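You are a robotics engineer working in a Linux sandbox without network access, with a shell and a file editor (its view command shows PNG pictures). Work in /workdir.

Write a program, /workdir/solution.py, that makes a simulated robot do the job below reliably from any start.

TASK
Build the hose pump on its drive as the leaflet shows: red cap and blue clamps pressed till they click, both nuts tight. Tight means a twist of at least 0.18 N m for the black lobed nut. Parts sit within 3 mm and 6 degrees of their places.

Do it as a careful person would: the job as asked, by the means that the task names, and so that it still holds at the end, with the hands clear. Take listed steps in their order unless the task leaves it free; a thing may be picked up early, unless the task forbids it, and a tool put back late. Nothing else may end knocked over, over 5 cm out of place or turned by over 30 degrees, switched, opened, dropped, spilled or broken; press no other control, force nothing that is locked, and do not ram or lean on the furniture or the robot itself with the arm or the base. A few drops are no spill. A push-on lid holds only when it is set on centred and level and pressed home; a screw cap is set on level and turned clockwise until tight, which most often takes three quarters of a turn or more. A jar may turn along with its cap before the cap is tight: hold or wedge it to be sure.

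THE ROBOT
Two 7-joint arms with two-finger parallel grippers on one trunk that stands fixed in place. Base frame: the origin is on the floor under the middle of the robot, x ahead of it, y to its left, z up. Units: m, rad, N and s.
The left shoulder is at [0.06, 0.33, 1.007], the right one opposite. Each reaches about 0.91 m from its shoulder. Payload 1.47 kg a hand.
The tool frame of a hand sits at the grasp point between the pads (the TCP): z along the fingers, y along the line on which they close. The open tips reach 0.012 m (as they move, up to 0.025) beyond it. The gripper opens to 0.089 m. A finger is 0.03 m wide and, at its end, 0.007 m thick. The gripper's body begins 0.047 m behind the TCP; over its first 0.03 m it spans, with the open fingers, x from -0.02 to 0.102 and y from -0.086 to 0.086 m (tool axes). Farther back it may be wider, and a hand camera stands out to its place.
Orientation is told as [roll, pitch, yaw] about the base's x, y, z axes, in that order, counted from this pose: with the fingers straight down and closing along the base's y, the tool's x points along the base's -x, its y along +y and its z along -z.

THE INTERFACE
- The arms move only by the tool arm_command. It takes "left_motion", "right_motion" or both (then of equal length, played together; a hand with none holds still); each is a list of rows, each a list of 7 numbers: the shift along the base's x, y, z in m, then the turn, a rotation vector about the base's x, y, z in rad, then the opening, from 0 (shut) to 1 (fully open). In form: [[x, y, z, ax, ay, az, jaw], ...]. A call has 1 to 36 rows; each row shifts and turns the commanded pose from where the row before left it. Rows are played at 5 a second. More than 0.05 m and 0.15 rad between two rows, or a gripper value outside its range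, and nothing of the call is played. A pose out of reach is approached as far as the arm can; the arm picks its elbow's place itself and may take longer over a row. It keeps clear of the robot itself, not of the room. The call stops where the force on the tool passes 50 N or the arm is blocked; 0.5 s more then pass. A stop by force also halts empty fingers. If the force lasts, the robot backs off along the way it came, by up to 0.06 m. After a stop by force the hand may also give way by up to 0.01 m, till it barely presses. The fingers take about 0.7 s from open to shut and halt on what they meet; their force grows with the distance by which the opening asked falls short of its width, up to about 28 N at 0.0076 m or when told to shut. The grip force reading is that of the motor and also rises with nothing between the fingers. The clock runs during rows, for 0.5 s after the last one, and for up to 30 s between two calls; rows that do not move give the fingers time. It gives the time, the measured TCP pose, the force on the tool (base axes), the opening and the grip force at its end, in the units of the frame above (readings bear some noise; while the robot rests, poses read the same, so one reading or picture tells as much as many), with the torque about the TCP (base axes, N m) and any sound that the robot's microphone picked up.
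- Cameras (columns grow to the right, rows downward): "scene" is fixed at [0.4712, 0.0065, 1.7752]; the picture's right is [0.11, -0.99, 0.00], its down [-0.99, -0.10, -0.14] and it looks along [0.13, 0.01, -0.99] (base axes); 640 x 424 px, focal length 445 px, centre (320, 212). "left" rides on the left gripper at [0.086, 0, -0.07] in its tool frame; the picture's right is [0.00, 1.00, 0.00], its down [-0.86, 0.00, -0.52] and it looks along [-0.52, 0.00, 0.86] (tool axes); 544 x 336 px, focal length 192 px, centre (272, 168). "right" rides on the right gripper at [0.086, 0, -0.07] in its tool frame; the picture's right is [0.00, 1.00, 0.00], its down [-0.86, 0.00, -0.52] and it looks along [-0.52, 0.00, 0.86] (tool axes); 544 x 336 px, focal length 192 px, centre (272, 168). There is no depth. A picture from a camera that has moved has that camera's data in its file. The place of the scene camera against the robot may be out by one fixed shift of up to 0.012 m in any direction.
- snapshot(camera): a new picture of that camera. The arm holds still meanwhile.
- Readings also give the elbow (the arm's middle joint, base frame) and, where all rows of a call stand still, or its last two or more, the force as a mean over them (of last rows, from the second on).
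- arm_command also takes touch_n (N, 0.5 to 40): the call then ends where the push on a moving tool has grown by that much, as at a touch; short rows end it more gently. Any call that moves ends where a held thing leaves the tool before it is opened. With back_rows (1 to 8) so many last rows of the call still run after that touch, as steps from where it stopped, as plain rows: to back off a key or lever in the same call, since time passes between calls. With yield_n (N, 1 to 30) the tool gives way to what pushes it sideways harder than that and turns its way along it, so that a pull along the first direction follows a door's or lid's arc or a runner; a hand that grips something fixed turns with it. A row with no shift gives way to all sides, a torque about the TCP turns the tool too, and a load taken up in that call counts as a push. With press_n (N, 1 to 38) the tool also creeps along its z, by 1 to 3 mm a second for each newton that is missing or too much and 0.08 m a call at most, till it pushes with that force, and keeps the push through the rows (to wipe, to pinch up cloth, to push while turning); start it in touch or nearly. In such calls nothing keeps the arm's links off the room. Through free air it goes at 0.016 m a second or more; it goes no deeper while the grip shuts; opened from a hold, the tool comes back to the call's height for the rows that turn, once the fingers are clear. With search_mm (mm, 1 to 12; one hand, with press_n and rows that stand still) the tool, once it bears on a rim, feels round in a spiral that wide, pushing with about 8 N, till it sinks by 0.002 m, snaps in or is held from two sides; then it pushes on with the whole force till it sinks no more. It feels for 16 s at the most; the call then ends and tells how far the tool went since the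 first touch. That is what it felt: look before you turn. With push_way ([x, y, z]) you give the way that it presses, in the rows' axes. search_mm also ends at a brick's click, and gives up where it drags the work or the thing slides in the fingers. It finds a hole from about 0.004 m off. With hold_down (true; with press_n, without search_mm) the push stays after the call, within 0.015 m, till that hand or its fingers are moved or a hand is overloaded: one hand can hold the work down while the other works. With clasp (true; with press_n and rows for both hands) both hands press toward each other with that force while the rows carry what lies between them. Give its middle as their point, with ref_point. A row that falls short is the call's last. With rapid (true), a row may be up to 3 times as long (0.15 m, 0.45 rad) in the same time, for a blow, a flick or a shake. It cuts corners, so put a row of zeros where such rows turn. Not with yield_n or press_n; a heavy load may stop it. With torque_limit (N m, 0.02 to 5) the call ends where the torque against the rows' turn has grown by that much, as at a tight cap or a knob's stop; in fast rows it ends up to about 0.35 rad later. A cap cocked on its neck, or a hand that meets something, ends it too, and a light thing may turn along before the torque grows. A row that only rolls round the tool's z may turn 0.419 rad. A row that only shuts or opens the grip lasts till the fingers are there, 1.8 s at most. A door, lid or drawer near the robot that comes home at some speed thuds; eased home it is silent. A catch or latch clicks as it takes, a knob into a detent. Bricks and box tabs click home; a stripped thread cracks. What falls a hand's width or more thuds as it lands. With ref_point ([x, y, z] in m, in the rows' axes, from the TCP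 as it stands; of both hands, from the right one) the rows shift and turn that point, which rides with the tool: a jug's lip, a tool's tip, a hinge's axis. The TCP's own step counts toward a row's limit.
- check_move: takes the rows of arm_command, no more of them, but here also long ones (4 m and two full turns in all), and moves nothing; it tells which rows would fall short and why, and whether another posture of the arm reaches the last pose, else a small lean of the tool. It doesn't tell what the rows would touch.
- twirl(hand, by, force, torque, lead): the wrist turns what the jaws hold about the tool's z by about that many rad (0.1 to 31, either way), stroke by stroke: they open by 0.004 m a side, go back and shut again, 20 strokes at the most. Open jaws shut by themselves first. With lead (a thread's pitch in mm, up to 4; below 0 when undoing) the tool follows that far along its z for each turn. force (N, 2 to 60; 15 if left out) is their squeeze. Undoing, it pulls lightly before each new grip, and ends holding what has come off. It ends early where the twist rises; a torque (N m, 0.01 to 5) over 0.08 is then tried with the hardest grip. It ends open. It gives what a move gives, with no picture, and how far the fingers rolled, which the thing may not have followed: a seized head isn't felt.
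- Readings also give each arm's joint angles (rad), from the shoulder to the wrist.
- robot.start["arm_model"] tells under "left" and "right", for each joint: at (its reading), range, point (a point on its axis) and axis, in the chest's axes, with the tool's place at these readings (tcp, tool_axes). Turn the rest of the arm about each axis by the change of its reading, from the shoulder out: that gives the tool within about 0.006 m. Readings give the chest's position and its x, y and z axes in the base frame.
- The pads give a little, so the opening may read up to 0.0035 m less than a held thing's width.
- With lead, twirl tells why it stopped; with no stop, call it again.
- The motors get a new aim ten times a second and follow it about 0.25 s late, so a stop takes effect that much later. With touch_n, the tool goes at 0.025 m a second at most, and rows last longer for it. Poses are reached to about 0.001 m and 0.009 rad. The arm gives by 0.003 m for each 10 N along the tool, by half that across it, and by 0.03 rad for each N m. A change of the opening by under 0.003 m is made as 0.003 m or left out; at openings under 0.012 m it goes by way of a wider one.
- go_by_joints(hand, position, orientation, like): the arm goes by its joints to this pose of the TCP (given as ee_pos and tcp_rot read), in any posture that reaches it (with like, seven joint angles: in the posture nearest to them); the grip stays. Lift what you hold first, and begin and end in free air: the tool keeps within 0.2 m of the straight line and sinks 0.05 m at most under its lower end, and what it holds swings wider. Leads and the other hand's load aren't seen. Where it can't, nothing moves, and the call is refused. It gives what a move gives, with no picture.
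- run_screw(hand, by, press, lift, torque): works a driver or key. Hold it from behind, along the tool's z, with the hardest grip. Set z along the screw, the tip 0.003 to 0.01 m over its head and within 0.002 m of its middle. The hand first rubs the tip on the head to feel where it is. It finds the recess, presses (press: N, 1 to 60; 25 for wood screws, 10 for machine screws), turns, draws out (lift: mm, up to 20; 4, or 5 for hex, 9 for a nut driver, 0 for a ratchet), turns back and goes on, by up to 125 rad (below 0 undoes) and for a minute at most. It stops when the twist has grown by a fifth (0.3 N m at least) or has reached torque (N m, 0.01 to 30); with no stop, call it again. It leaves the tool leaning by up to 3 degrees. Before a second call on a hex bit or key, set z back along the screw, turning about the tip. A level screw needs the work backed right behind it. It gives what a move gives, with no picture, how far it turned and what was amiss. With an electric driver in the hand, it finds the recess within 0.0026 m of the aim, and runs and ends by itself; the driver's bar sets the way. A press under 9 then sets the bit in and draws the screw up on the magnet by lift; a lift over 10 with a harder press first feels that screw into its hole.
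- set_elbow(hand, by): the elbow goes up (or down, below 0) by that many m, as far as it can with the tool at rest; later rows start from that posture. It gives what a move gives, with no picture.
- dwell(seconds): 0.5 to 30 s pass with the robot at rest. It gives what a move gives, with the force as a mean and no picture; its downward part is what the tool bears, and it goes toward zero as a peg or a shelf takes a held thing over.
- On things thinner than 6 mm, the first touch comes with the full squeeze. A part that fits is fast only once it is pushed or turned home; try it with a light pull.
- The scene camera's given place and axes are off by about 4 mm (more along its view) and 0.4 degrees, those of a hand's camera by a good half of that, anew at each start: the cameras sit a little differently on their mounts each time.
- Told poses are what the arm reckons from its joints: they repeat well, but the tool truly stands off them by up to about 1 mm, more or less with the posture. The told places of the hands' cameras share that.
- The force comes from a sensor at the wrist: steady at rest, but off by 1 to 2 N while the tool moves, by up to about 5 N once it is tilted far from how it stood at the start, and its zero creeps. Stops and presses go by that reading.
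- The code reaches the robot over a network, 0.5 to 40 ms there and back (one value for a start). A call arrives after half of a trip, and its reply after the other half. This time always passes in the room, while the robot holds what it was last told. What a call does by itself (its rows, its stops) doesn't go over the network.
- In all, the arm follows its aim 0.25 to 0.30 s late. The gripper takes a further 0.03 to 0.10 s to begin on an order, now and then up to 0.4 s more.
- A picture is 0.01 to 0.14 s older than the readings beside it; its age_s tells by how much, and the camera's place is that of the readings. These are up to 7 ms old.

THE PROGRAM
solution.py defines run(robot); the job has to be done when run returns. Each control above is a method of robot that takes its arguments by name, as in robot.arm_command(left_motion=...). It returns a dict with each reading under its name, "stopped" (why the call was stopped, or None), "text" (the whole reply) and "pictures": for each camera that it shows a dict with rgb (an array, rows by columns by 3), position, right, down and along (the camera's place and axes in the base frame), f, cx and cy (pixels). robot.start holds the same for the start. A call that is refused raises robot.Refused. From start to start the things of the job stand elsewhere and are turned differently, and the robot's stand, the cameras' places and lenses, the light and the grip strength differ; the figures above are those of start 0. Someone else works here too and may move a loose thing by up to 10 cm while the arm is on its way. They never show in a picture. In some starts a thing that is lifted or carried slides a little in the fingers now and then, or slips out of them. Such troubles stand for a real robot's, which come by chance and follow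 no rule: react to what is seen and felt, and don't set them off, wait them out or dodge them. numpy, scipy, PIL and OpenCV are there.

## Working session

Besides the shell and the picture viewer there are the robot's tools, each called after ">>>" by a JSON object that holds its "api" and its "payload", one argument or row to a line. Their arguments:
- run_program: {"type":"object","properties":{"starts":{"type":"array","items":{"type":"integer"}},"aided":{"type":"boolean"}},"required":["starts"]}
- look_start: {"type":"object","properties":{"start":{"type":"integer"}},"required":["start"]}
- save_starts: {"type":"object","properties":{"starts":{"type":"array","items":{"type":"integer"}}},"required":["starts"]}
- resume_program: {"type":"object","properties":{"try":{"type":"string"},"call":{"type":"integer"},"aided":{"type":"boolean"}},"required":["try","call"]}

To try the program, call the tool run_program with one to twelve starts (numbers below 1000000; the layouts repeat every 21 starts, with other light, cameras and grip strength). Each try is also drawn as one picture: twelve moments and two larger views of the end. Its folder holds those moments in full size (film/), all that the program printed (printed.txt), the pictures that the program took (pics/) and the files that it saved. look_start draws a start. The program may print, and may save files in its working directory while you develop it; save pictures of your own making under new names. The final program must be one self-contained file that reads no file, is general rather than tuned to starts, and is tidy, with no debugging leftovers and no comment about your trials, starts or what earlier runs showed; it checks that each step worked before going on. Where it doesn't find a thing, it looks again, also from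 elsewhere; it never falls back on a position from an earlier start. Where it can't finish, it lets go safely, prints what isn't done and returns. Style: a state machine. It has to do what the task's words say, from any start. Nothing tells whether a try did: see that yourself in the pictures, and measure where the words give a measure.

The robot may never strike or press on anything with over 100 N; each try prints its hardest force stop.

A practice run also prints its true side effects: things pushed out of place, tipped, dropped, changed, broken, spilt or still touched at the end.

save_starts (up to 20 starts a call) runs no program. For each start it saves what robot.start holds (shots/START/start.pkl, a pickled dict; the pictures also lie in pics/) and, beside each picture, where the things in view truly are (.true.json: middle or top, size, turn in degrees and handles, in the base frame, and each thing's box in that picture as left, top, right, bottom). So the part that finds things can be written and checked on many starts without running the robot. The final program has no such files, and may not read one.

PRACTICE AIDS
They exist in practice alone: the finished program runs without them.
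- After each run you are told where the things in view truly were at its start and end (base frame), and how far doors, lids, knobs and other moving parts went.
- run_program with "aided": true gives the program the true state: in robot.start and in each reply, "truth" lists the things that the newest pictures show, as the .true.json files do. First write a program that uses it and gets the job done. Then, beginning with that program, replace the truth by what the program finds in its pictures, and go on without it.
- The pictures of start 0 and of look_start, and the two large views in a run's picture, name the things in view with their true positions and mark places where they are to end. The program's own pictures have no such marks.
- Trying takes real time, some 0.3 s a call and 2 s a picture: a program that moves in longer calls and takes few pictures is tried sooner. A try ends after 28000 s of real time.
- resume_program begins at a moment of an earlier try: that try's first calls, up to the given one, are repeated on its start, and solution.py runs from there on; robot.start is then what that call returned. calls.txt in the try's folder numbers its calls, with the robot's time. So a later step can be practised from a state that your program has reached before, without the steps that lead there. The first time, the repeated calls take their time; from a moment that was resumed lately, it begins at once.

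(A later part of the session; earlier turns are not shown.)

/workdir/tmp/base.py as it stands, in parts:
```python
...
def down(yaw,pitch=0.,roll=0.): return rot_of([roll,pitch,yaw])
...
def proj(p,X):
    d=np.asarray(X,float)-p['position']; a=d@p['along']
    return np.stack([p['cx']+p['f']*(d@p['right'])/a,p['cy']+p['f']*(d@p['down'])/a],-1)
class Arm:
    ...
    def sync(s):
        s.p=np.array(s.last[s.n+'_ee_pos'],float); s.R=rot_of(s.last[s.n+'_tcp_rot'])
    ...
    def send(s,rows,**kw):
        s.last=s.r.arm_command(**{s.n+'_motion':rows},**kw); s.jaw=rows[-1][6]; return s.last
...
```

View /workdir/tmp/v.png

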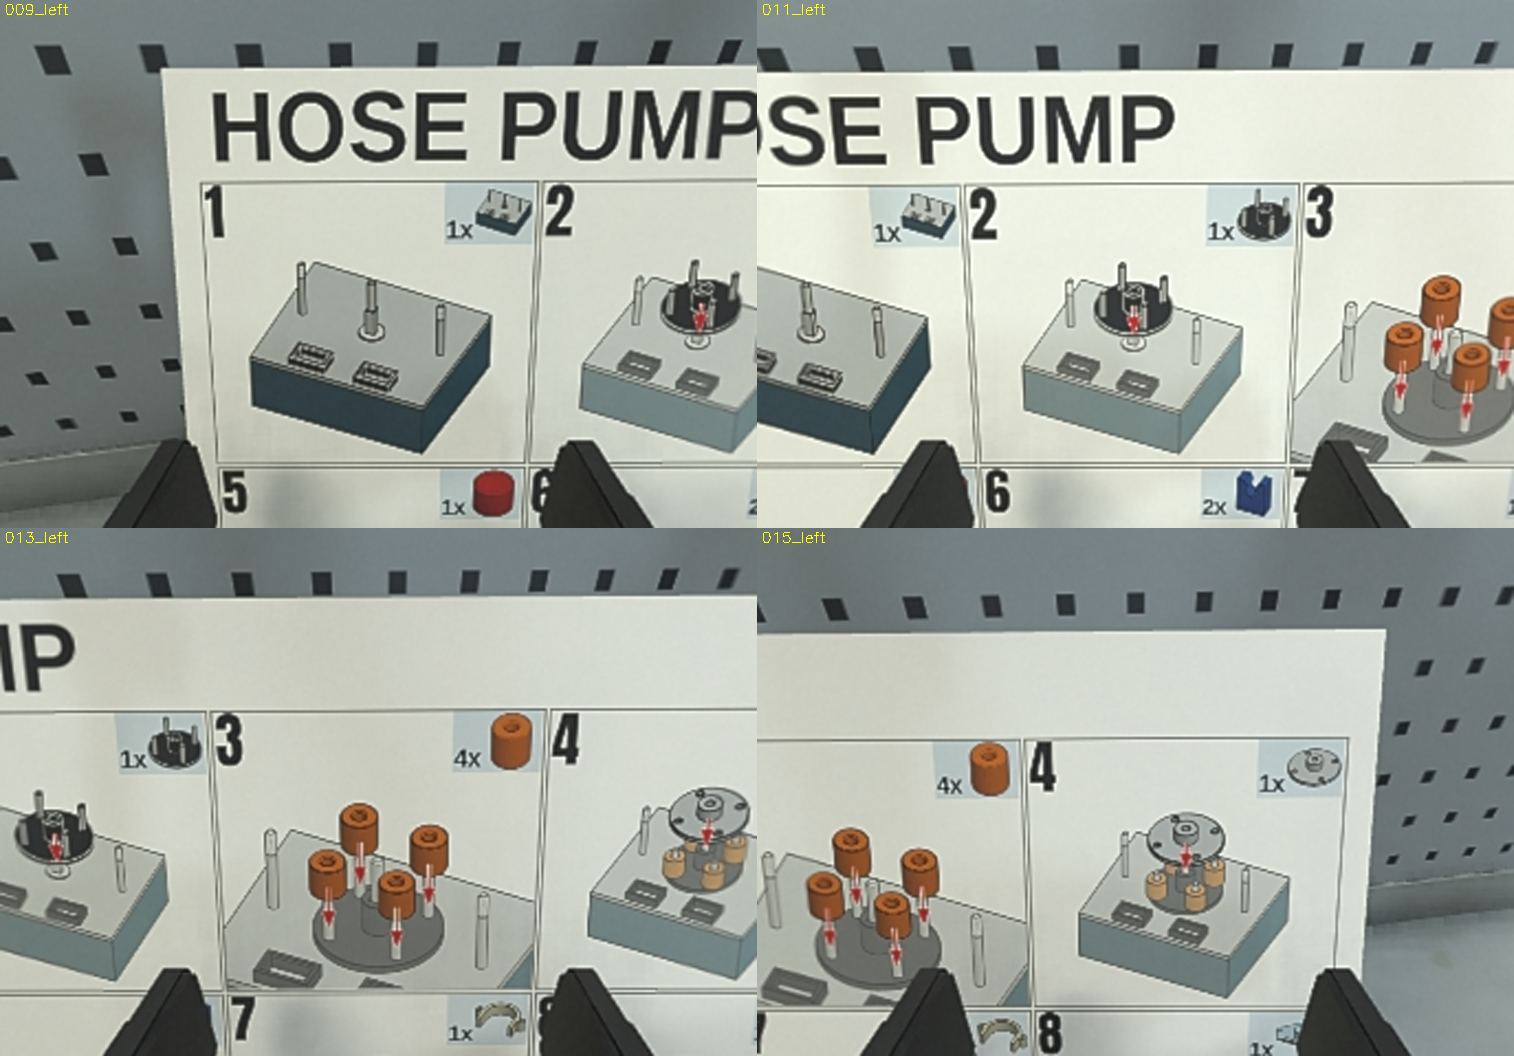

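View /workdir/tmp/v2.png

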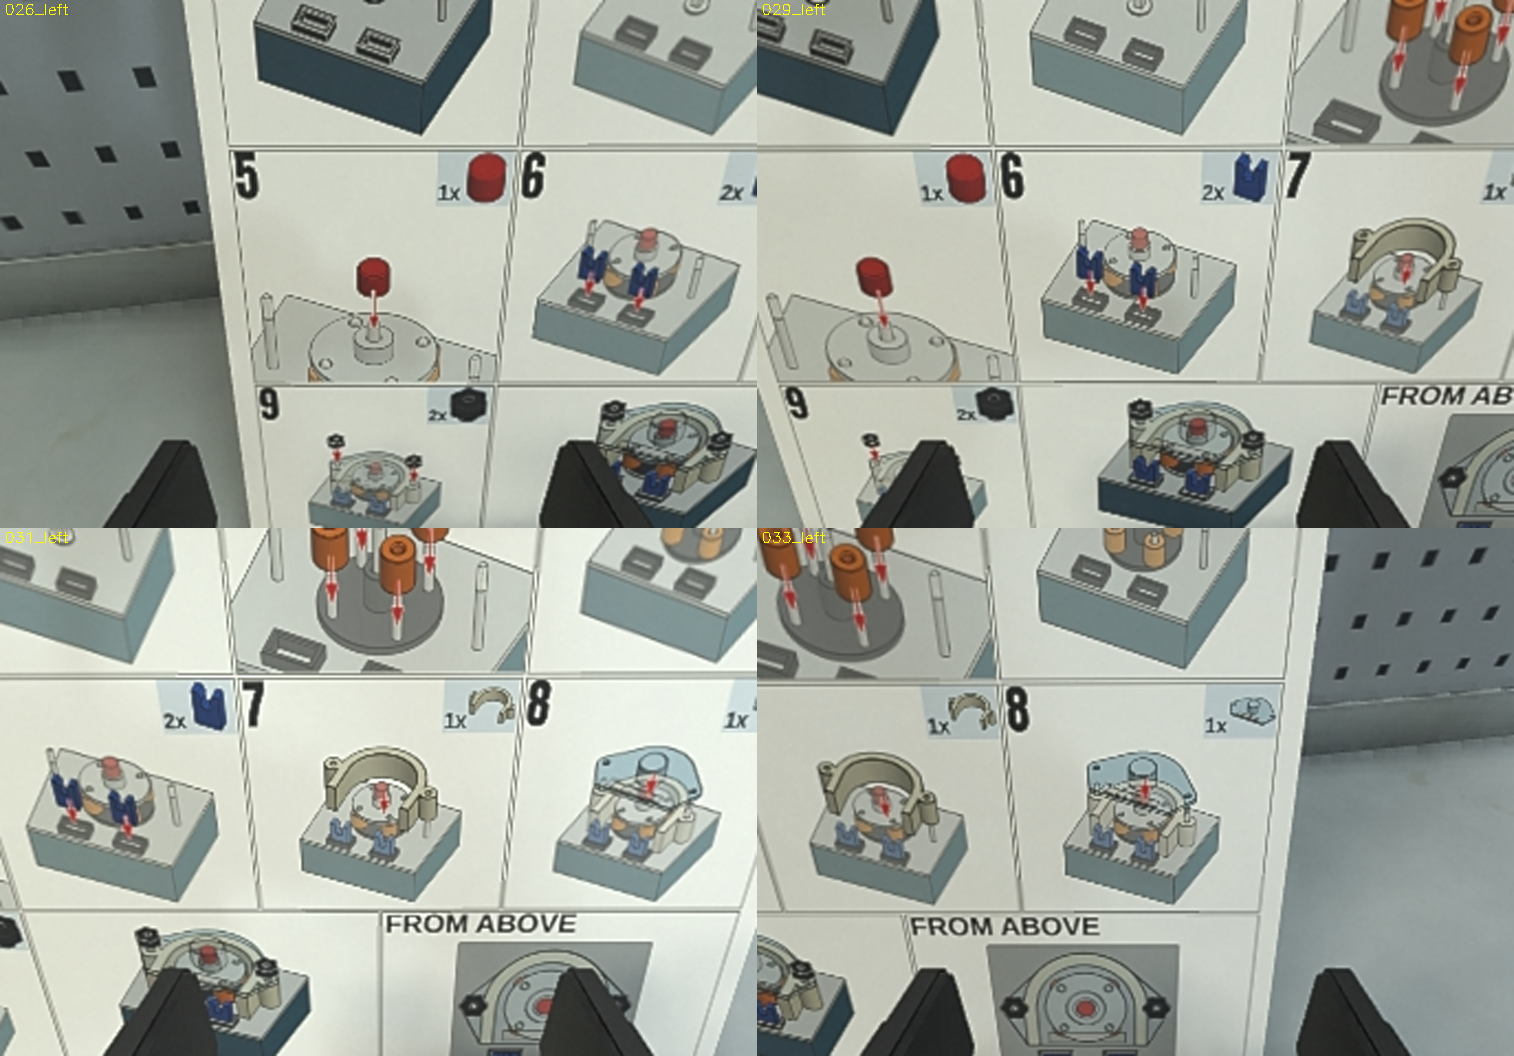

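```bash
cd /workdir; cat >> tmp/base.py <<'E'
def yaw_of(R):
    y=R[:,1]; return math.atan2(-y[0],y[1])
class Arm2(Arm):
    def __init__(s,robot,name):
        super().__init__(robot,name); s.sg=1 if name=='left' else -1
        s.sh=np.array([0.06,0.33*s.sg]); s.tilt=0.
        q=s.last[name+'_joint angles']
        y=yaw_of(s.R); want=s.az(s.p)+s.sg*(q[6]+math.pi)
        s.yaw=y+2*math.pi*round((want-y)/(2*math.pi))
    def az(s,p): return math.atan2(p[1]-s.sh[1],p[0]-s.sh[0])
    def unwrap(s,yaw,p):
        want=s.az(p)+s.sg*math.pi
        return yaw+2*math.pi*round((want-yaw)/(2*math.pi))
    def to(s,p=None,yaw=None,tilt=None,jaw=None,step=0.045,astep=0.14,**kw):
        p=s.p.copy() if p is None else np.asarray(p,float); yaw=s.yaw if yaw is None else yaw; tilt=s.tilt if tilt is None else tilt; jaw=s.jaw if jaw is None else jaw
        n=max(1,math.ceil(np.linalg.norm(p-s.p)/step),math.ceil(math.hypot(yaw-s.yaw,tilt-s.tilt)/astep))
        rows=[]; Rp=s.R
        for i in range(1,n+1):
            R=down(s.yaw+(yaw-s.yaw)*i/n,s.tilt+(tilt-s.tilt)*i/n)
            rows.append([*map(float,(p-s.p)/n),*map(float,Rot.from_matrix(R@Rp.T).as_rotvec()),float(jaw)]); Rp=R
        for i in range(0,n,36):
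            r=s.send(rows[i:i+36],**kw)
            if r['stopped'] or 'out of reach' in r['text']: break
        s.p=p; s.R=Rp; s.yaw=yaw; s.tilt=tilt
        if r['stopped'] or 'out of reach' in r['text']:
            if 'touch_n' not in kw: print('STOP',r['stopped'],[l for l in r['text'].split('\n') if 'reach' in l])
            s.sync(); y=yaw_of(s.R); s.yaw=y+2*math.pi*round((yaw-y)/(2*math.pi))
        return r
E
cat > tmp/e3.py <<'E'
def run(robot):
    L=Arm2(robot,'left')
    T={}
    for t in robot.start['truth']: T.setdefault(t['name'].split()[-1],[]).append(t)
    out=[]
    def views(name,c,ztcp,offs,psis):
        c=np.array(c)
        for k,psi in enumerate(psis):
            yaw=L.az(c)+math.radians(psi)
            for off in offs:
                p=c+off*np.array([math.cos(yaw),math.sin(yaw),0]); p[2]=ztcp
                if off==offs[0]:
                    L.to([L.p[0],L.p[1],0.89]); L.to([p[0],p[1],0.89],yaw)
                L.to(p,yaw)
                robot.dwell(seconds=0.5)
                r=robot.snapshot(camera='left'); pic=r['pictures']['left']; pic['tcp']=r['left_ee_pos']; pic['rot']=r['left_tcp_rot']; pic['name']=name
                out.append(pic)
    L.to([0.5,0.3,0.95],1.0)
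    P=[45,135,225,315]
    views('rotor',[0.485,0.434,0],0.79,[0.07,0.0],P)
    views('plate',[0.551,0.554,0],0.775,[0.07,0.0],P[::-1])
    views('track',[0.693,0.512,0],0.80,[0.03,-0.02],[90,135,180,225,270])
    views('drive',[0.689,0.232,0],0.875,[0.05,-0.02],[270,225,180,135,90])
    views('cap',[0.54,0.277,0],0.775,[0.06,0.0],[170,200])
    views('nut',[0.529,-0.018,0],0.775,[0.06,0.0],P)
    views('clamp',[0.48,0.028,0],0.775,[0.06,0.0],P[::-1])
    views('roller',[0.496,-0.077,0],0.778,[0.06,0.0],[90,180])
    L.to([L.p[0],L.p[1],0.89]); L.to([0.5,0.3,0.95])
    L=Arm2(robot,'right'); 
    L.to([0.55,-0.1,0.95],-1.5)
    c=np.array([0.661,-0.021,0])
    for psi in [90,135,180,225,270]:
        yaw=L.az(c)-math.radians(psi)
        for off in [0.03,-0.03]:
            p=c+off*np.array([math.cos(yaw),math.sin(yaw),0]); p[2]=0.80
            L.to(p,yaw); robot.dwell(seconds=0.5)
            r=robot.snapshot(camera='right'); pic=r['pictures']['right']; pic['tcp']=r['right_ee_pos']; pic['rot']=r['right_tcp_rot']; pic['name']='cover'
            out.append(pic)
    pickle.dump(out,open('views.pkl','wb'))
E
cat tmp/base.py tmp/e3.py > solution.py
```

```text
(no output)
```

>>> {"api": "run_program", "payload": {
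  "starts": [8],
  "aided": true
}}

```text
start 8: the program crashed; ended at 7 s after 6 calls; force stops 0; side effects: none; picture: runs/005_start8/film.png
truly, at the start (base frame, m): pump drive middle [0.689, 0.232, 0.796], turned -173.0 degrees; cream pump track middle [0.693, 0.512, 0.758], turned -13.0 degrees; black pump rotor middle [0.485, 0.434, 0.756], turned 110.0 degrees; orange roller middle [0.496, -0.077, 0.75], turned -107.0 degrees; orange roller middle [0.584, -0.156, 0.75], turned -1.0 degrees; orange roller middle [0.555, 0.234, 0.75], turned 22.0 degrees; orange roller middle [0.569, 0.371, 0.75], turned 111.0 degrees; silver rotor plate middle [0.551, 0.554, 0.749], turned 87.0 degrees; clear pump cover middle [0.661, -0.021, 0.754], turned -138.0 degrees; blue tube clamp middle [0.48, 0.028, 0.746], turned 163.0 degrees; black lobed nut middle [0.529, -0.018, 0.748], turned -177.0 degrees; blue tube clamp middle [0.791, 0.077, 0.746], turned -12.0 degrees; black lobed nut middle [0.569, 0.119, 0.748], turned 19.0 degrees; red rotor cap middle [0.54, 0.277, 0.747], turned -34.0 degrees
truly, at the end (base frame, m): pump drive middle [0.689, 0.232, 0.796], turned -173.0 degrees; cream pump track middle [0.693, 0.512, 0.758], turned -13.0 degrees; black pump rotor middle [0.485, 0.434, 0.756], turned 110.0 degrees; orange roller middle [0.496, -0.077, 0.75], turned -107.0 degrees; orange roller middle [0.584, -0.156, 0.75], turned -1.0 degrees; orange roller middle [0.555, 0.234, 0.75], turned 22.0 degrees; orange roller middle [0.569, 0.371, 0.75], turned 111.0 degrees; silver rotor plate middle [0.551, 0.554, 0.749], turned 87.0 degrees; clear pump cover middle [0.661, -0.021, 0.754], turned -138.0 degrees; blue tube clamp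 middle [0.48, 0.028, 0.746], turned 163.0 degrees; black lobed nut middle [0.529, -0.018, 0.748], turned -177.0 degrees; blue tube clamp middle [0.791, 0.077, 0.746], turned -12.0 degrees; black lobed nut middle [0.569, 0.119, 0.748], turned 19.0 degrees; red rotor cap middle [0.54, 0.277, 0.747], turned -34.0 degrees; pump leaflet middle [0.945, 0.348, 0.873], turned -100.0 degrees
Traceback (most recent call last):
  File "solution.py", line 87, in run
    views('rotor',[0.485,0.434,0],0.79,[0.07,0.0],P)
    ~~~~~^^^^^^^^^^^^^^^^^^^^^^^^^^^^^^^^^^^^^^^^^^^
  File "solution.py", line 83, in views
    r=robot.snapshot(camera='left'); pic=r['pictures']['left']; pic['tcp']=r['left_ee_pos']; pic['rot']=r['left_tcp_rot']; pic['name']=name
                                                                           ~^^^^^^^^^^^^^^^
KeyError: 'left_ee_pos'
```

```bash
cd /workdir; sed -i "s/robot.dwell(seconds=0.5)$/r0=robot.dwell(seconds=0.5)/; s/pic\['tcp'\]=r\[/pic['tcp']=r0[/; s/pic\['rot'\]=r\[/pic['rot']=r0[/" tmp/e3.py; sed -i "s/L.to(p,yaw); robot.dwell/L.to(p,yaw); r0=robot.dwell/" tmp/e3.py; grep -n dwell tmp/e3.py; cat tmp/base.py tmp/e3.py > solution.py
```

```text
15:                r0=robot.dwell(seconds=0.5)
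36:            L.to(p,yaw); r0=robot.dwell(seconds=0.5)
```

>>> {"api": "run_program", "payload": {
  "starts": [8]
}}

```text
start 8: the program crashed; ended at 0 s after 0 calls; force stops 0; side effects: none; picture: runs/006_start8/film.png
truly, at the start (base frame, m): pump drive middle [0.689, 0.232, 0.796], turned -173.0 degrees; cream pump track middle [0.693, 0.512, 0.758], turned -13.0 degrees; black pump rotor middle [0.485, 0.434, 0.756], turned 110.0 degrees; orange roller middle [0.496, -0.077, 0.75], turned -107.0 degrees; orange roller middle [0.584, -0.156, 0.75], turned -1.0 degrees; orange roller middle [0.555, 0.234, 0.75], turned 22.0 degrees; orange roller middle [0.569, 0.371, 0.75], turned 111.0 degrees; silver rotor plate middle [0.551, 0.554, 0.749], turned 87.0 degrees; clear pump cover middle [0.661, -0.021, 0.754], turned -138.0 degrees; blue tube clamp middle [0.48, 0.028, 0.746], turned 163.0 degrees; black lobed nut middle [0.529, -0.018, 0.748], turned -177.0 degrees; blue tube clamp middle [0.791, 0.077, 0.746], turned -12.0 degrees; black lobed nut middle [0.569, 0.119, 0.748], turned 19.0 degrees; red rotor cap middle [0.54, 0.277, 0.747], turned -34.0 degrees
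truly, at the end (base frame, m): pump drive middle [0.689, 0.232, 0.796], turned -173.0 degrees; cream pump track middle [0.693, 0.512, 0.758], turned -13.0 degrees; black pump rotor middle [0.485, 0.434, 0.756], turned 110.0 degrees; orange roller middle [0.496, -0.077, 0.75], turned -107.0 degrees; orange roller middle [0.584, -0.156, 0.75], turned -1.0 degrees; orange roller middle [0.555, 0.234, 0.75], turned 22.0 degrees; orange roller middle [0.569, 0.371, 0.75], turned 111.0 degrees; silver rotor plate middle [0.551, 0.554, 0.749], turned 87.0 degrees; clear pump cover middle [0.661, -0.021, 0.754], turned -138.0 degrees; blue tube clamp middle [0.48, 0.028, 0.746], turned 163.0 degrees; black lobed nut middle [0.529, -0.018, 0.748], turned -177.0 degrees; blue tube clamp middle [0.791, 0.077, 0.746], turned -12.0 degrees; black lobed nut middle [0.569, 0.119, 0.748], turned 19.0 degrees; red rotor cap middle [0.54, 0.277, 0.747], turned -34.0 degrees
Traceback (most recent call last):
  File "solution.py", line 71, in run
    for t in robot.start['truth']: T.setdefault(t['name'].split()[-1],[]).append(t)
             ~~~~~~~~~~~^^^^^^^^^
KeyError: 'truth'
```

>>> {"api": "run_program", "payload": {
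  "starts": [8],
  "aided": true
}}

```text
start 8: the program ran to its end; ended at 267 s after 274 calls; force stops 0; side effects: none; picture: runs/007_start8/film.png
truly, at the start (base frame, m): pump drive middle [0.689, 0.232, 0.796], turned -173.0 degrees; cream pump track middle [0.693, 0.512, 0.758], turned -13.0 degrees; black pump rotor middle [0.485, 0.434, 0.756], turned 110.0 degrees; orange roller middle [0.496, -0.077, 0.75], turned -107.0 degrees; orange roller middle [0.584, -0.156, 0.75], turned -1.0 degrees; orange roller middle [0.555, 0.234, 0.75], turned 22.0 degrees; orange roller middle [0.569, 0.371, 0.75], turned 111.0 degrees; silver rotor plate middle [0.551, 0.554, 0.749], turned 87.0 degrees; clear pump cover middle [0.661, -0.021, 0.754], turned -138.0 degrees; blue tube clamp middle [0.48, 0.028, 0.746], turned 163.0 degrees; black lobed nut middle [0.529, -0.018, 0.748], turned -177.0 degrees; blue tube clamp middle [0.791, 0.077, 0.746], turned -12.0 degrees; black lobed nut middle [0.569, 0.119, 0.748], turned 19.0 degrees; red rotor cap middle [0.54, 0.277, 0.747], turned -34.0 degrees
truly, at the end (base frame, m): pump drive middle [0.689, 0.232, 0.796], turned -173.0 degrees; cream pump track middle [0.693, 0.512, 0.758], turned -13.0 degrees; black pump rotor middle [0.485, 0.434, 0.756], turned 110.0 degrees; orange roller middle [0.496, -0.077, 0.75], turned -107.0 degrees; orange roller middle [0.584, -0.156, 0.75], turned -1.0 degrees; orange roller middle [0.555, 0.234, 0.75], turned 22.0 degrees; orange roller middle [0.569, 0.371, 0.75], turned 111.0 degrees; silver rotor plate middle [0.551, 0.554, 0.749], turned 87.0 degrees; clear pump cover middle [0.661, -0.021, 0.754], turned -138.0 degrees; blue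 tube clamp middle [0.48, 0.028, 0.746], turned 163.0 degrees; black lobed nut middle [0.529, -0.018, 0.748], turned -177.0 degrees; blue tube clamp middle [0.791, 0.077, 0.746], turned -12.0 degrees; black lobed nut middle [0.569, 0.119, 0.748], turned 19.0 degrees; red rotor cap middle [0.54, 0.277, 0.747], turned -34.0 degrees
w 4 (row 4: the arm would meet the other arm; short by 0.004 m and 0.122 rad)']
STOP None ['left hand out of reach, approached as far as the arm can: row 1 (row 1: the arm would meet the other arm; short by 0.014 m and 0.122 rad)']
STOP None ['left hand out of reach, approached as far as the arm can: row 6 (row 6: the arm would meet the other arm; short by 0.003 m and 0.07 rad)']
STOP None ['left hand out of reach, approached as far as the arm can: row 1 (row 1: the arm would meet the other arm; short by 0.017 m and 0.122 rad)']
STOP None ['left hand out of reach, approached as far as the arm can: row 1 (row 1: the arm would meet the other arm; short by 0.029 m and 0.017 rad)']
STOP None ['left hand out of reach, approached as far as the arm can: row 1 (row 1: the arm would meet the other arm; short by 0.038 m and 0.0 rad)']
STOP None ['left hand out of reach, approached as far as the arm can: row 1 (row 1: the arm would meet the other arm; short by 0.004 m and 0.0 rad)']
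STOP None ['left hand out of reach, approached as far as the arm can: row 1 (row 1: the arm would meet the other arm; short by 0.004 m and 0.0 rad)']
STOP None ['left hand out of reach, approached as far as the arm can: row 1 (row 1: the arm would meet the other arm; short by 0.007 m and 0.122 rad)']
STOP None ['left hand out of reach, approached as far as the arm can: row 1 (row 1: the arm would meet the other arm; short by 0.012 m and 0.122 rad)']
STOP None ['left hand out of reach, approached as far as the arm can: row 1 (row 1: the arm would meet the other arm; short by 0.004 m and 0.052 rad)']
STOP None ['left hand out of reach, approached as far as the arm can: row 1 (row 1: the arm would meet the other arm; short by 0.015 m and 0.122 rad)']
STOP None ['left hand out of reach, approached as far as the arm can: row 1 (row 1: the arm would meet the other arm; short by 0.027 m and 0.122 rad)']
STOP None ['left hand out of reach, approached as far as the arm can: row 1 (row 1: the arm would meet the other arm; short by 0.03 m and 0.122 rad)']
STOP None ['left hand out of reach, approached as far as the arm can: row 1 (row 1: the arm would meet the other arm; short by 0.004 m and 0.14 rad)']
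STOP None ['left hand out of reach, approached as far as the arm can: row 1 (row 1: the arm would meet the other arm; short by 0.008 m and 0.14 rad)']
STOP None ['left hand out of reach, approached as far as the arm can: row 1 (row 1: the arm would meet the other arm; short by 0.01 m and 0.14 rad)']
```

```bash
cd /workdir; cat > tmp/crops.py <<'E'
import sys; sys.path.insert(0,'/workdir/tmp')
from base import *
from PIL import Image
def crop(p,c,rad,size=380):
    u,v=proj(p,c); a=(np.asarray(c)-p['position'])@p['along']; h=rad*p['f']/a
    s=size/(2*h)
    M=np.array([[s,0,size/2-s*(u-.5)-.5],[0,s,size/2-s*(v-.5)-.5]])
    return cv2.warpAffine(p['rgb'],M,(size,size),flags=cv2.INTER_CUBIC)
def grid(ims,cols,out):
    ims=list(ims)
    while len(ims)%cols: ims.append(np.zeros_like(ims[0]))
    Image.fromarray(np.vstack([np.hstack(ims[i:i+cols]) for i in range(0,len(ims),cols)])).save(out)
if __name__=='__main__':
    V=pickle.load(open('/workdir/runs/007_start8/views.pkl','rb'))
    C=dict(rotor=([0.485,0.434,0.752],.05),plate=([0.551,0.554,0.749],.045),track=([0.693,0.512,.758],.09),drive=([0.689,0.232,0.81],.11),cap=([0.54,0.277,.747],.02),nut=([0.529,-0.018,.748],.025),clamp=([0.48,0.028,.746],.03),roller=([0.496,-0.077,.75],.02),cover=([0.661,-0.021,.754],.09))
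    g=lambda n,idx,size=380:[crop([v for v in V if v['name']==n][i],*C[n],size) for i in idx]
    grid(g('rotor',range(8))+g('plate',range(4)),4,'/workdir/tmp/v.png')
    grid(g('drive',[0,1,4,5],750),2,'/workdir/tmp/v2.png')
    grid(g('track',[0,1,4,5,8,9],500)+g('cover',[0,4,8],500),3,'/workdir/tmp/v3.png')
    grid(g('cap',[0,1],300)+g('nut',range(5),300)+g('clamp',range(6),300)+g('roller',range(2),300),5,'/workdir/tmp/v4.png')
E
python3 tmp/crops.py
```

```text
(no output)
```

View /workdir/tmp/v.png

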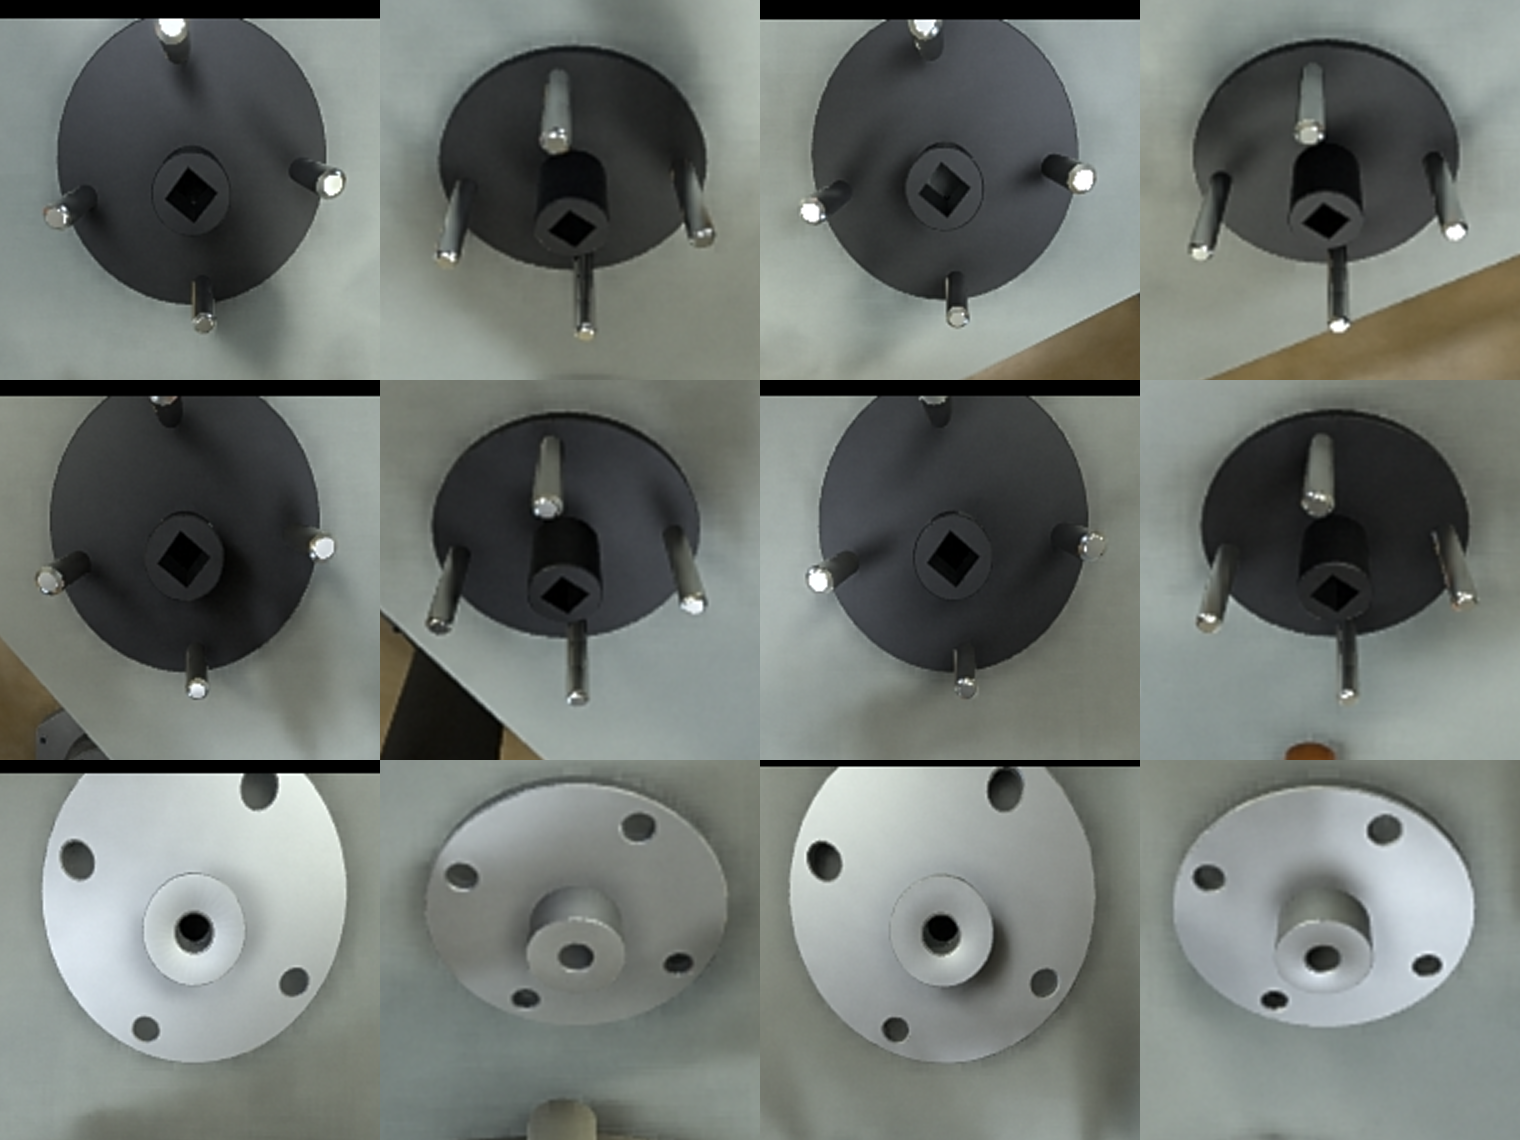

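View /workdir/tmp/v2.png

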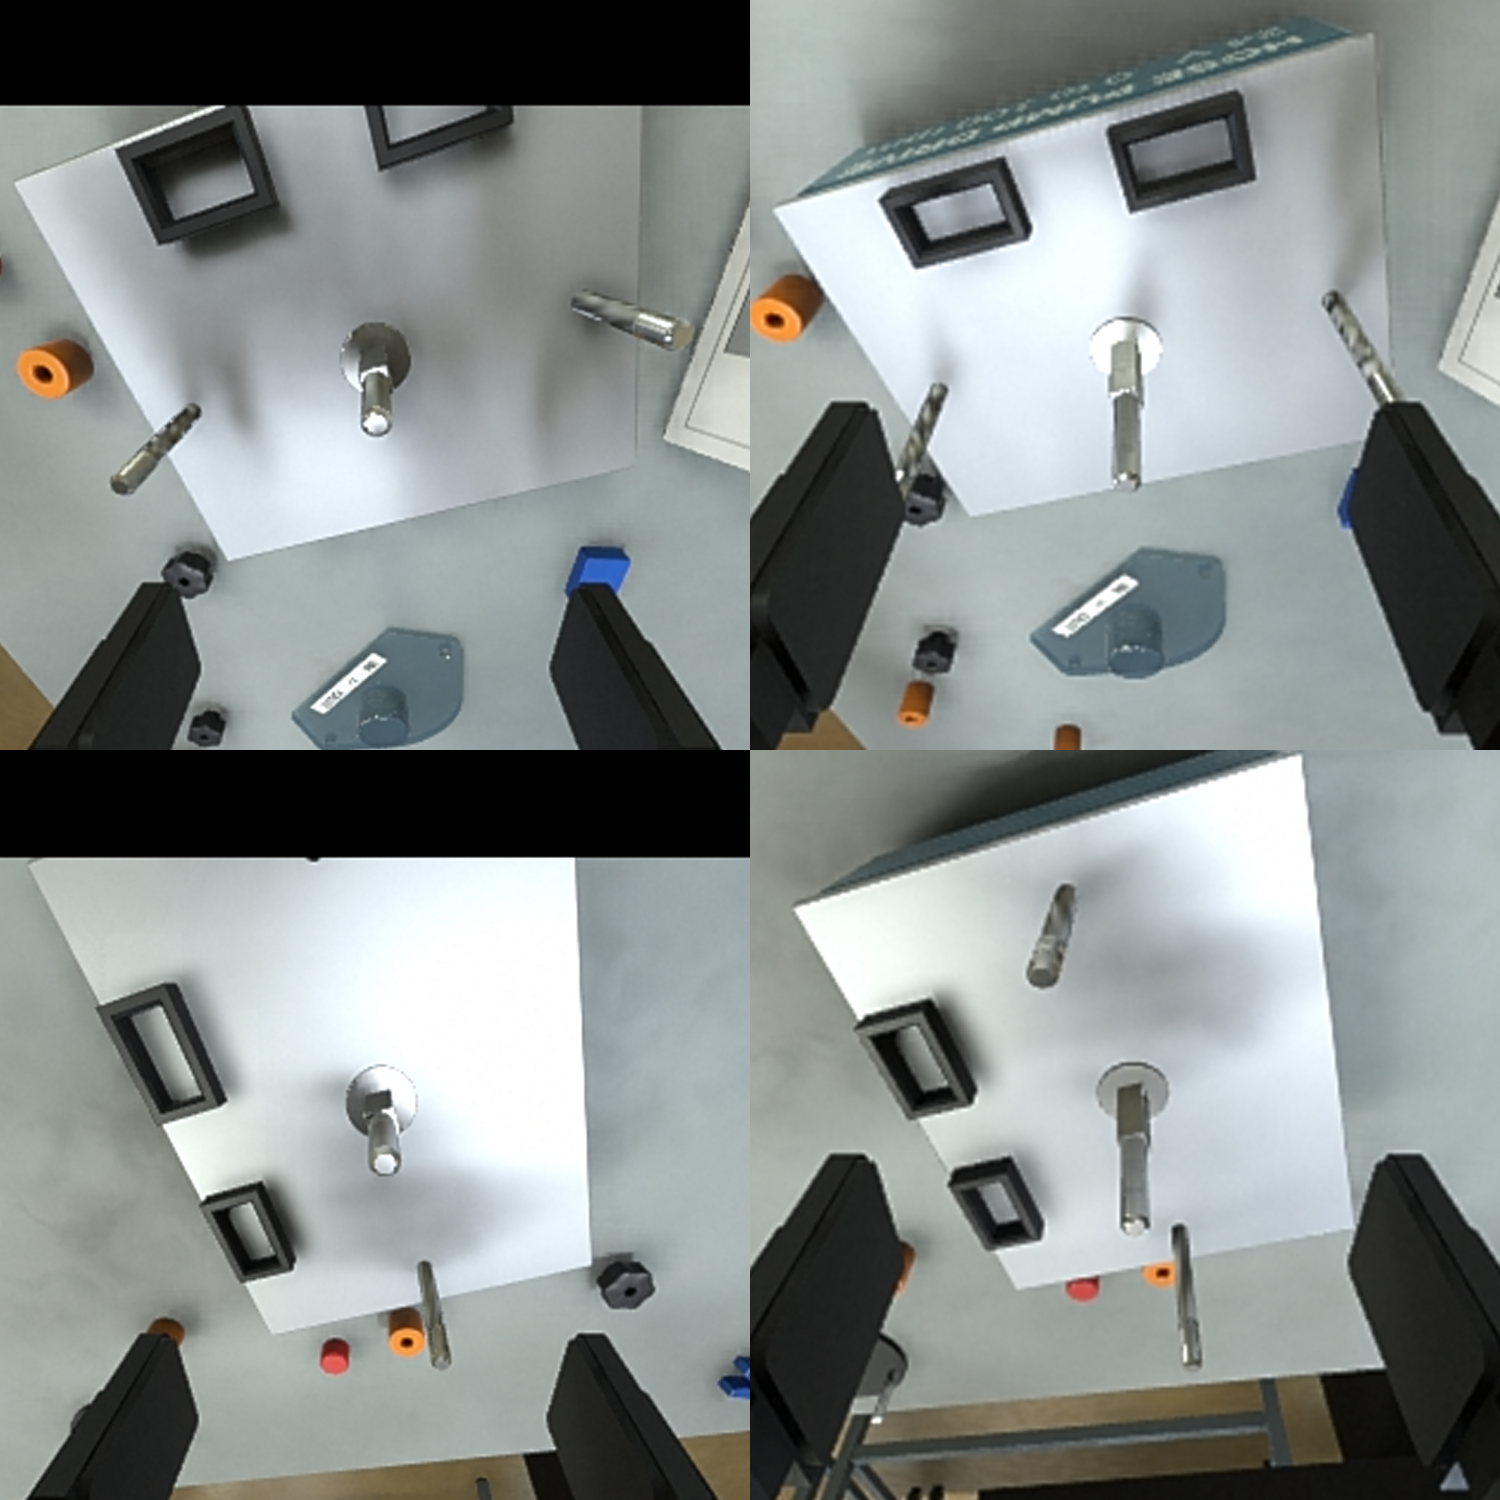

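View /workdir/tmp/v3.png

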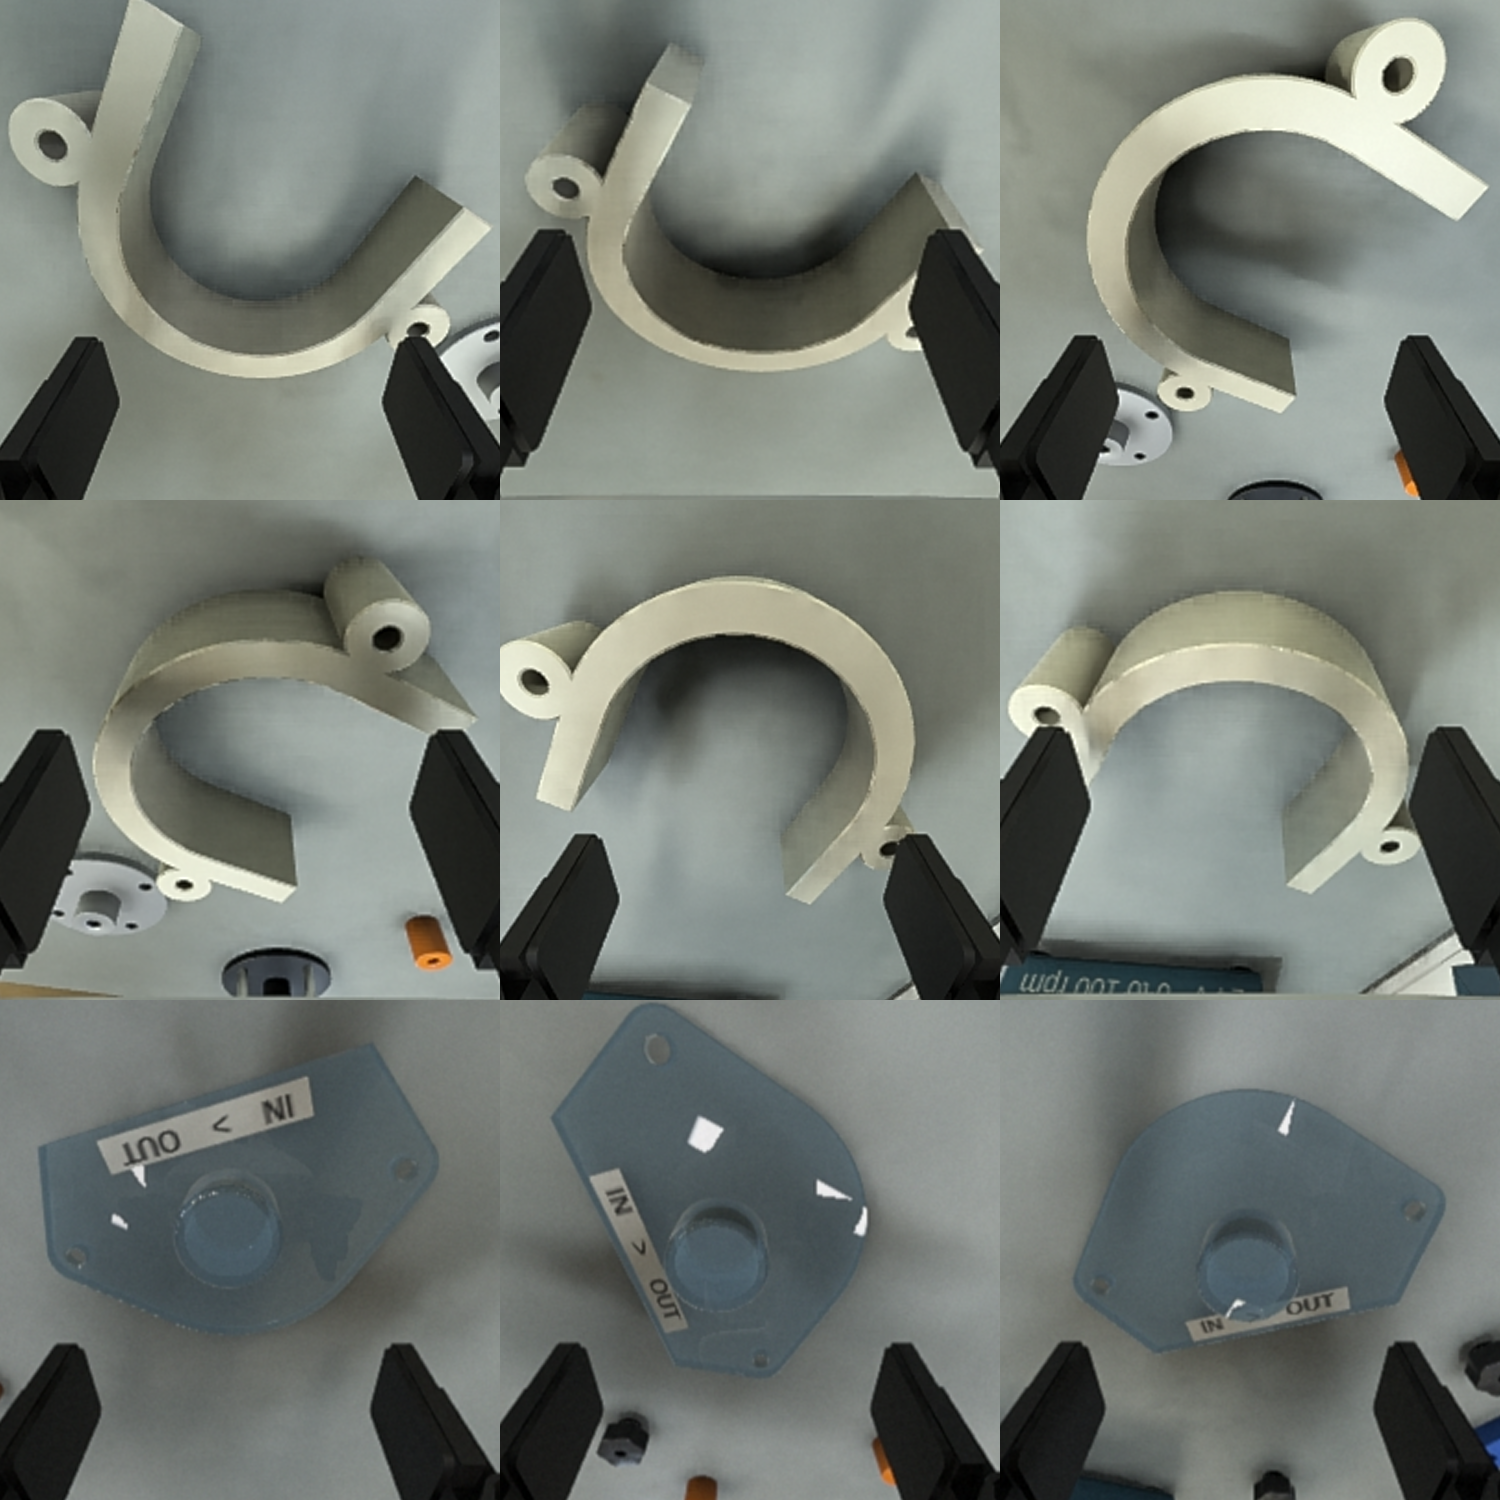

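View /workdir/tmp/v4.png

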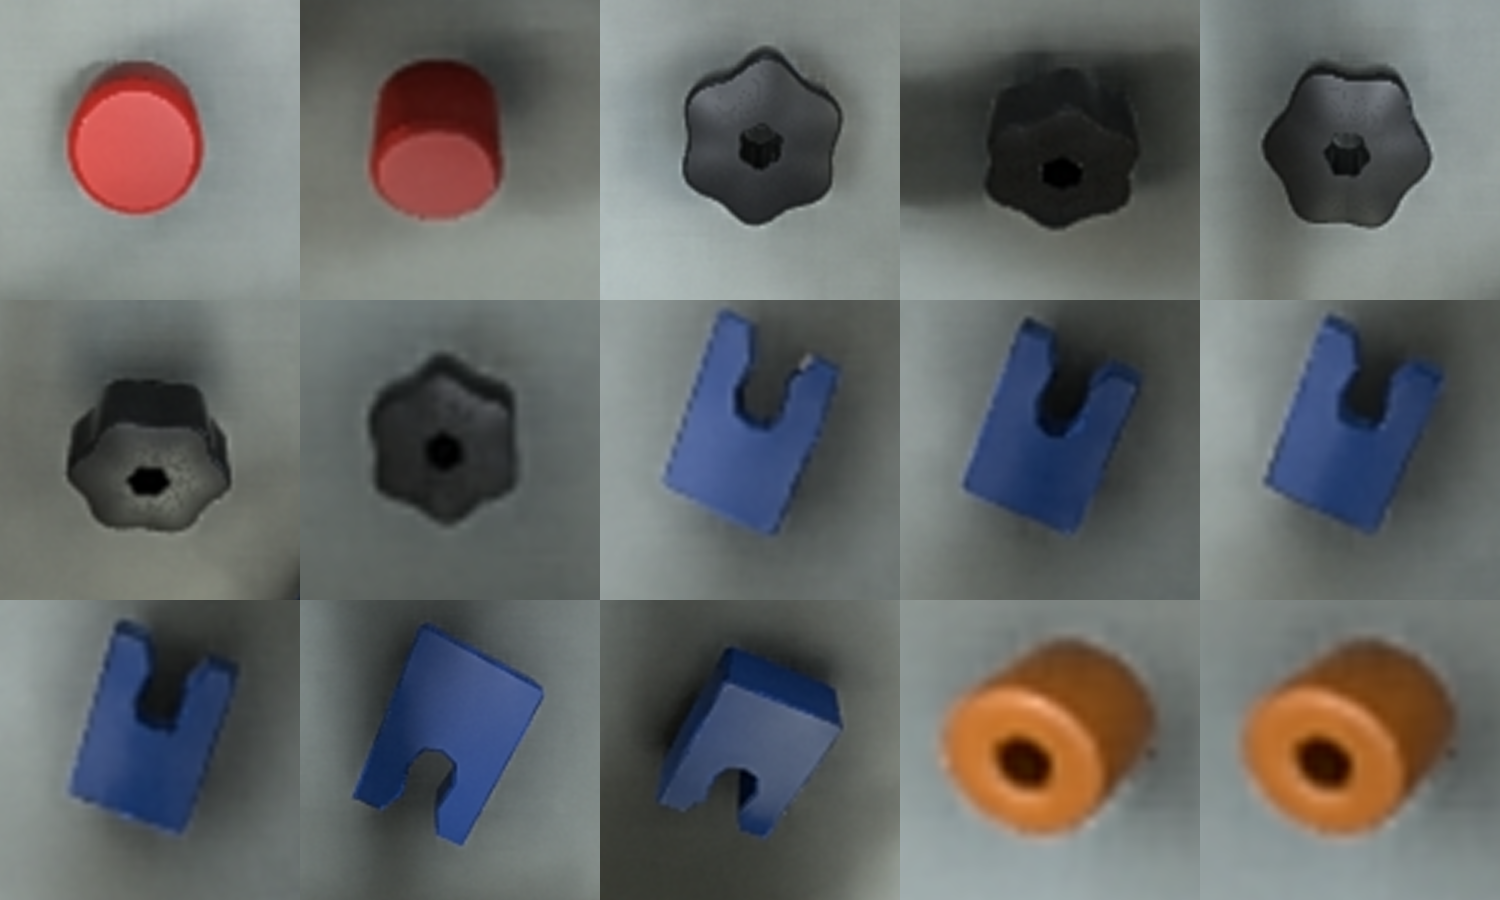

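```bash
cd /workdir; cat > tmp/ortho.py <<'E'
import sys; sys.path.insert(0,'/workdir/tmp')
from crops import *
def ortho(p,c,yaw,z,half,size=500,step=10):
    g=(np.arange(size)+.5-size/2)*2*half/size
    X,Y=np.meshgrid(g,-g); cs,sn=math.cos(yaw),math.sin(yaw)
    P=np.stack([c[0]+cs*X-sn*Y,c[1]+sn*X+cs*Y,np.full_like(X,z)],-1)
    uv=proj(p,P).astype(np.float32)-0.5
    im=cv2.remap(p['rgb'],uv[...,0],uv[...,1],cv2.INTER_CUBIC)
    k=int(half*1000/step)
    for i in range(-k,k+1):
        for j in range(-k,k+1):
            cv2.circle(im,(int(size/2+i*step/1000*size/2/half),int(size/2+j*step/1000*size/2/half)),2 if i==0 or j==0 else 1,(255,0,0),-1)
    return im
if __name__=='__main__':
    V=pickle.load(open('/workdir/runs/007_start8/views.pkl','rb'))
    g=lambda n,i:[v for v in V if v['name']==n][i]
    r=math.radians
    grid([ortho(g('drive',1),[0.689,0.232],r(-173),.79,.095,760),ortho(g('drive',5),[0.689,0.232],r(-173),.79,.095,760),ortho(g('track',4),[0.693,0.512],r(-13),.776,.08,760),ortho(g('cover',0),[0.661,-0.021],r(-138),.743,.08,760)],2,'/workdir/tmp/v.png')
    grid([ortho(g('rotor',0),[0.485,0.434],r(110),.744,.04),ortho(g('plate',0),[0.551,0.554],r(87),.743,.04),ortho(g('nut',0),[0.529,-0.018],r(-177),.757,.02,step=5),ortho(g('clamp',4),[0.48,0.028],r(163),.752,.02,step=5),ortho(g('rotor',0),[0.485,0.434],r(110),.766,.02,step=5),ortho(g('plate',0),[0.551,0.554],r(87),.757,.02,step=5)],3,'/workdir/tmp/v2.png')
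E
python3 tmp/ortho.py
```

```text
(no output)
```

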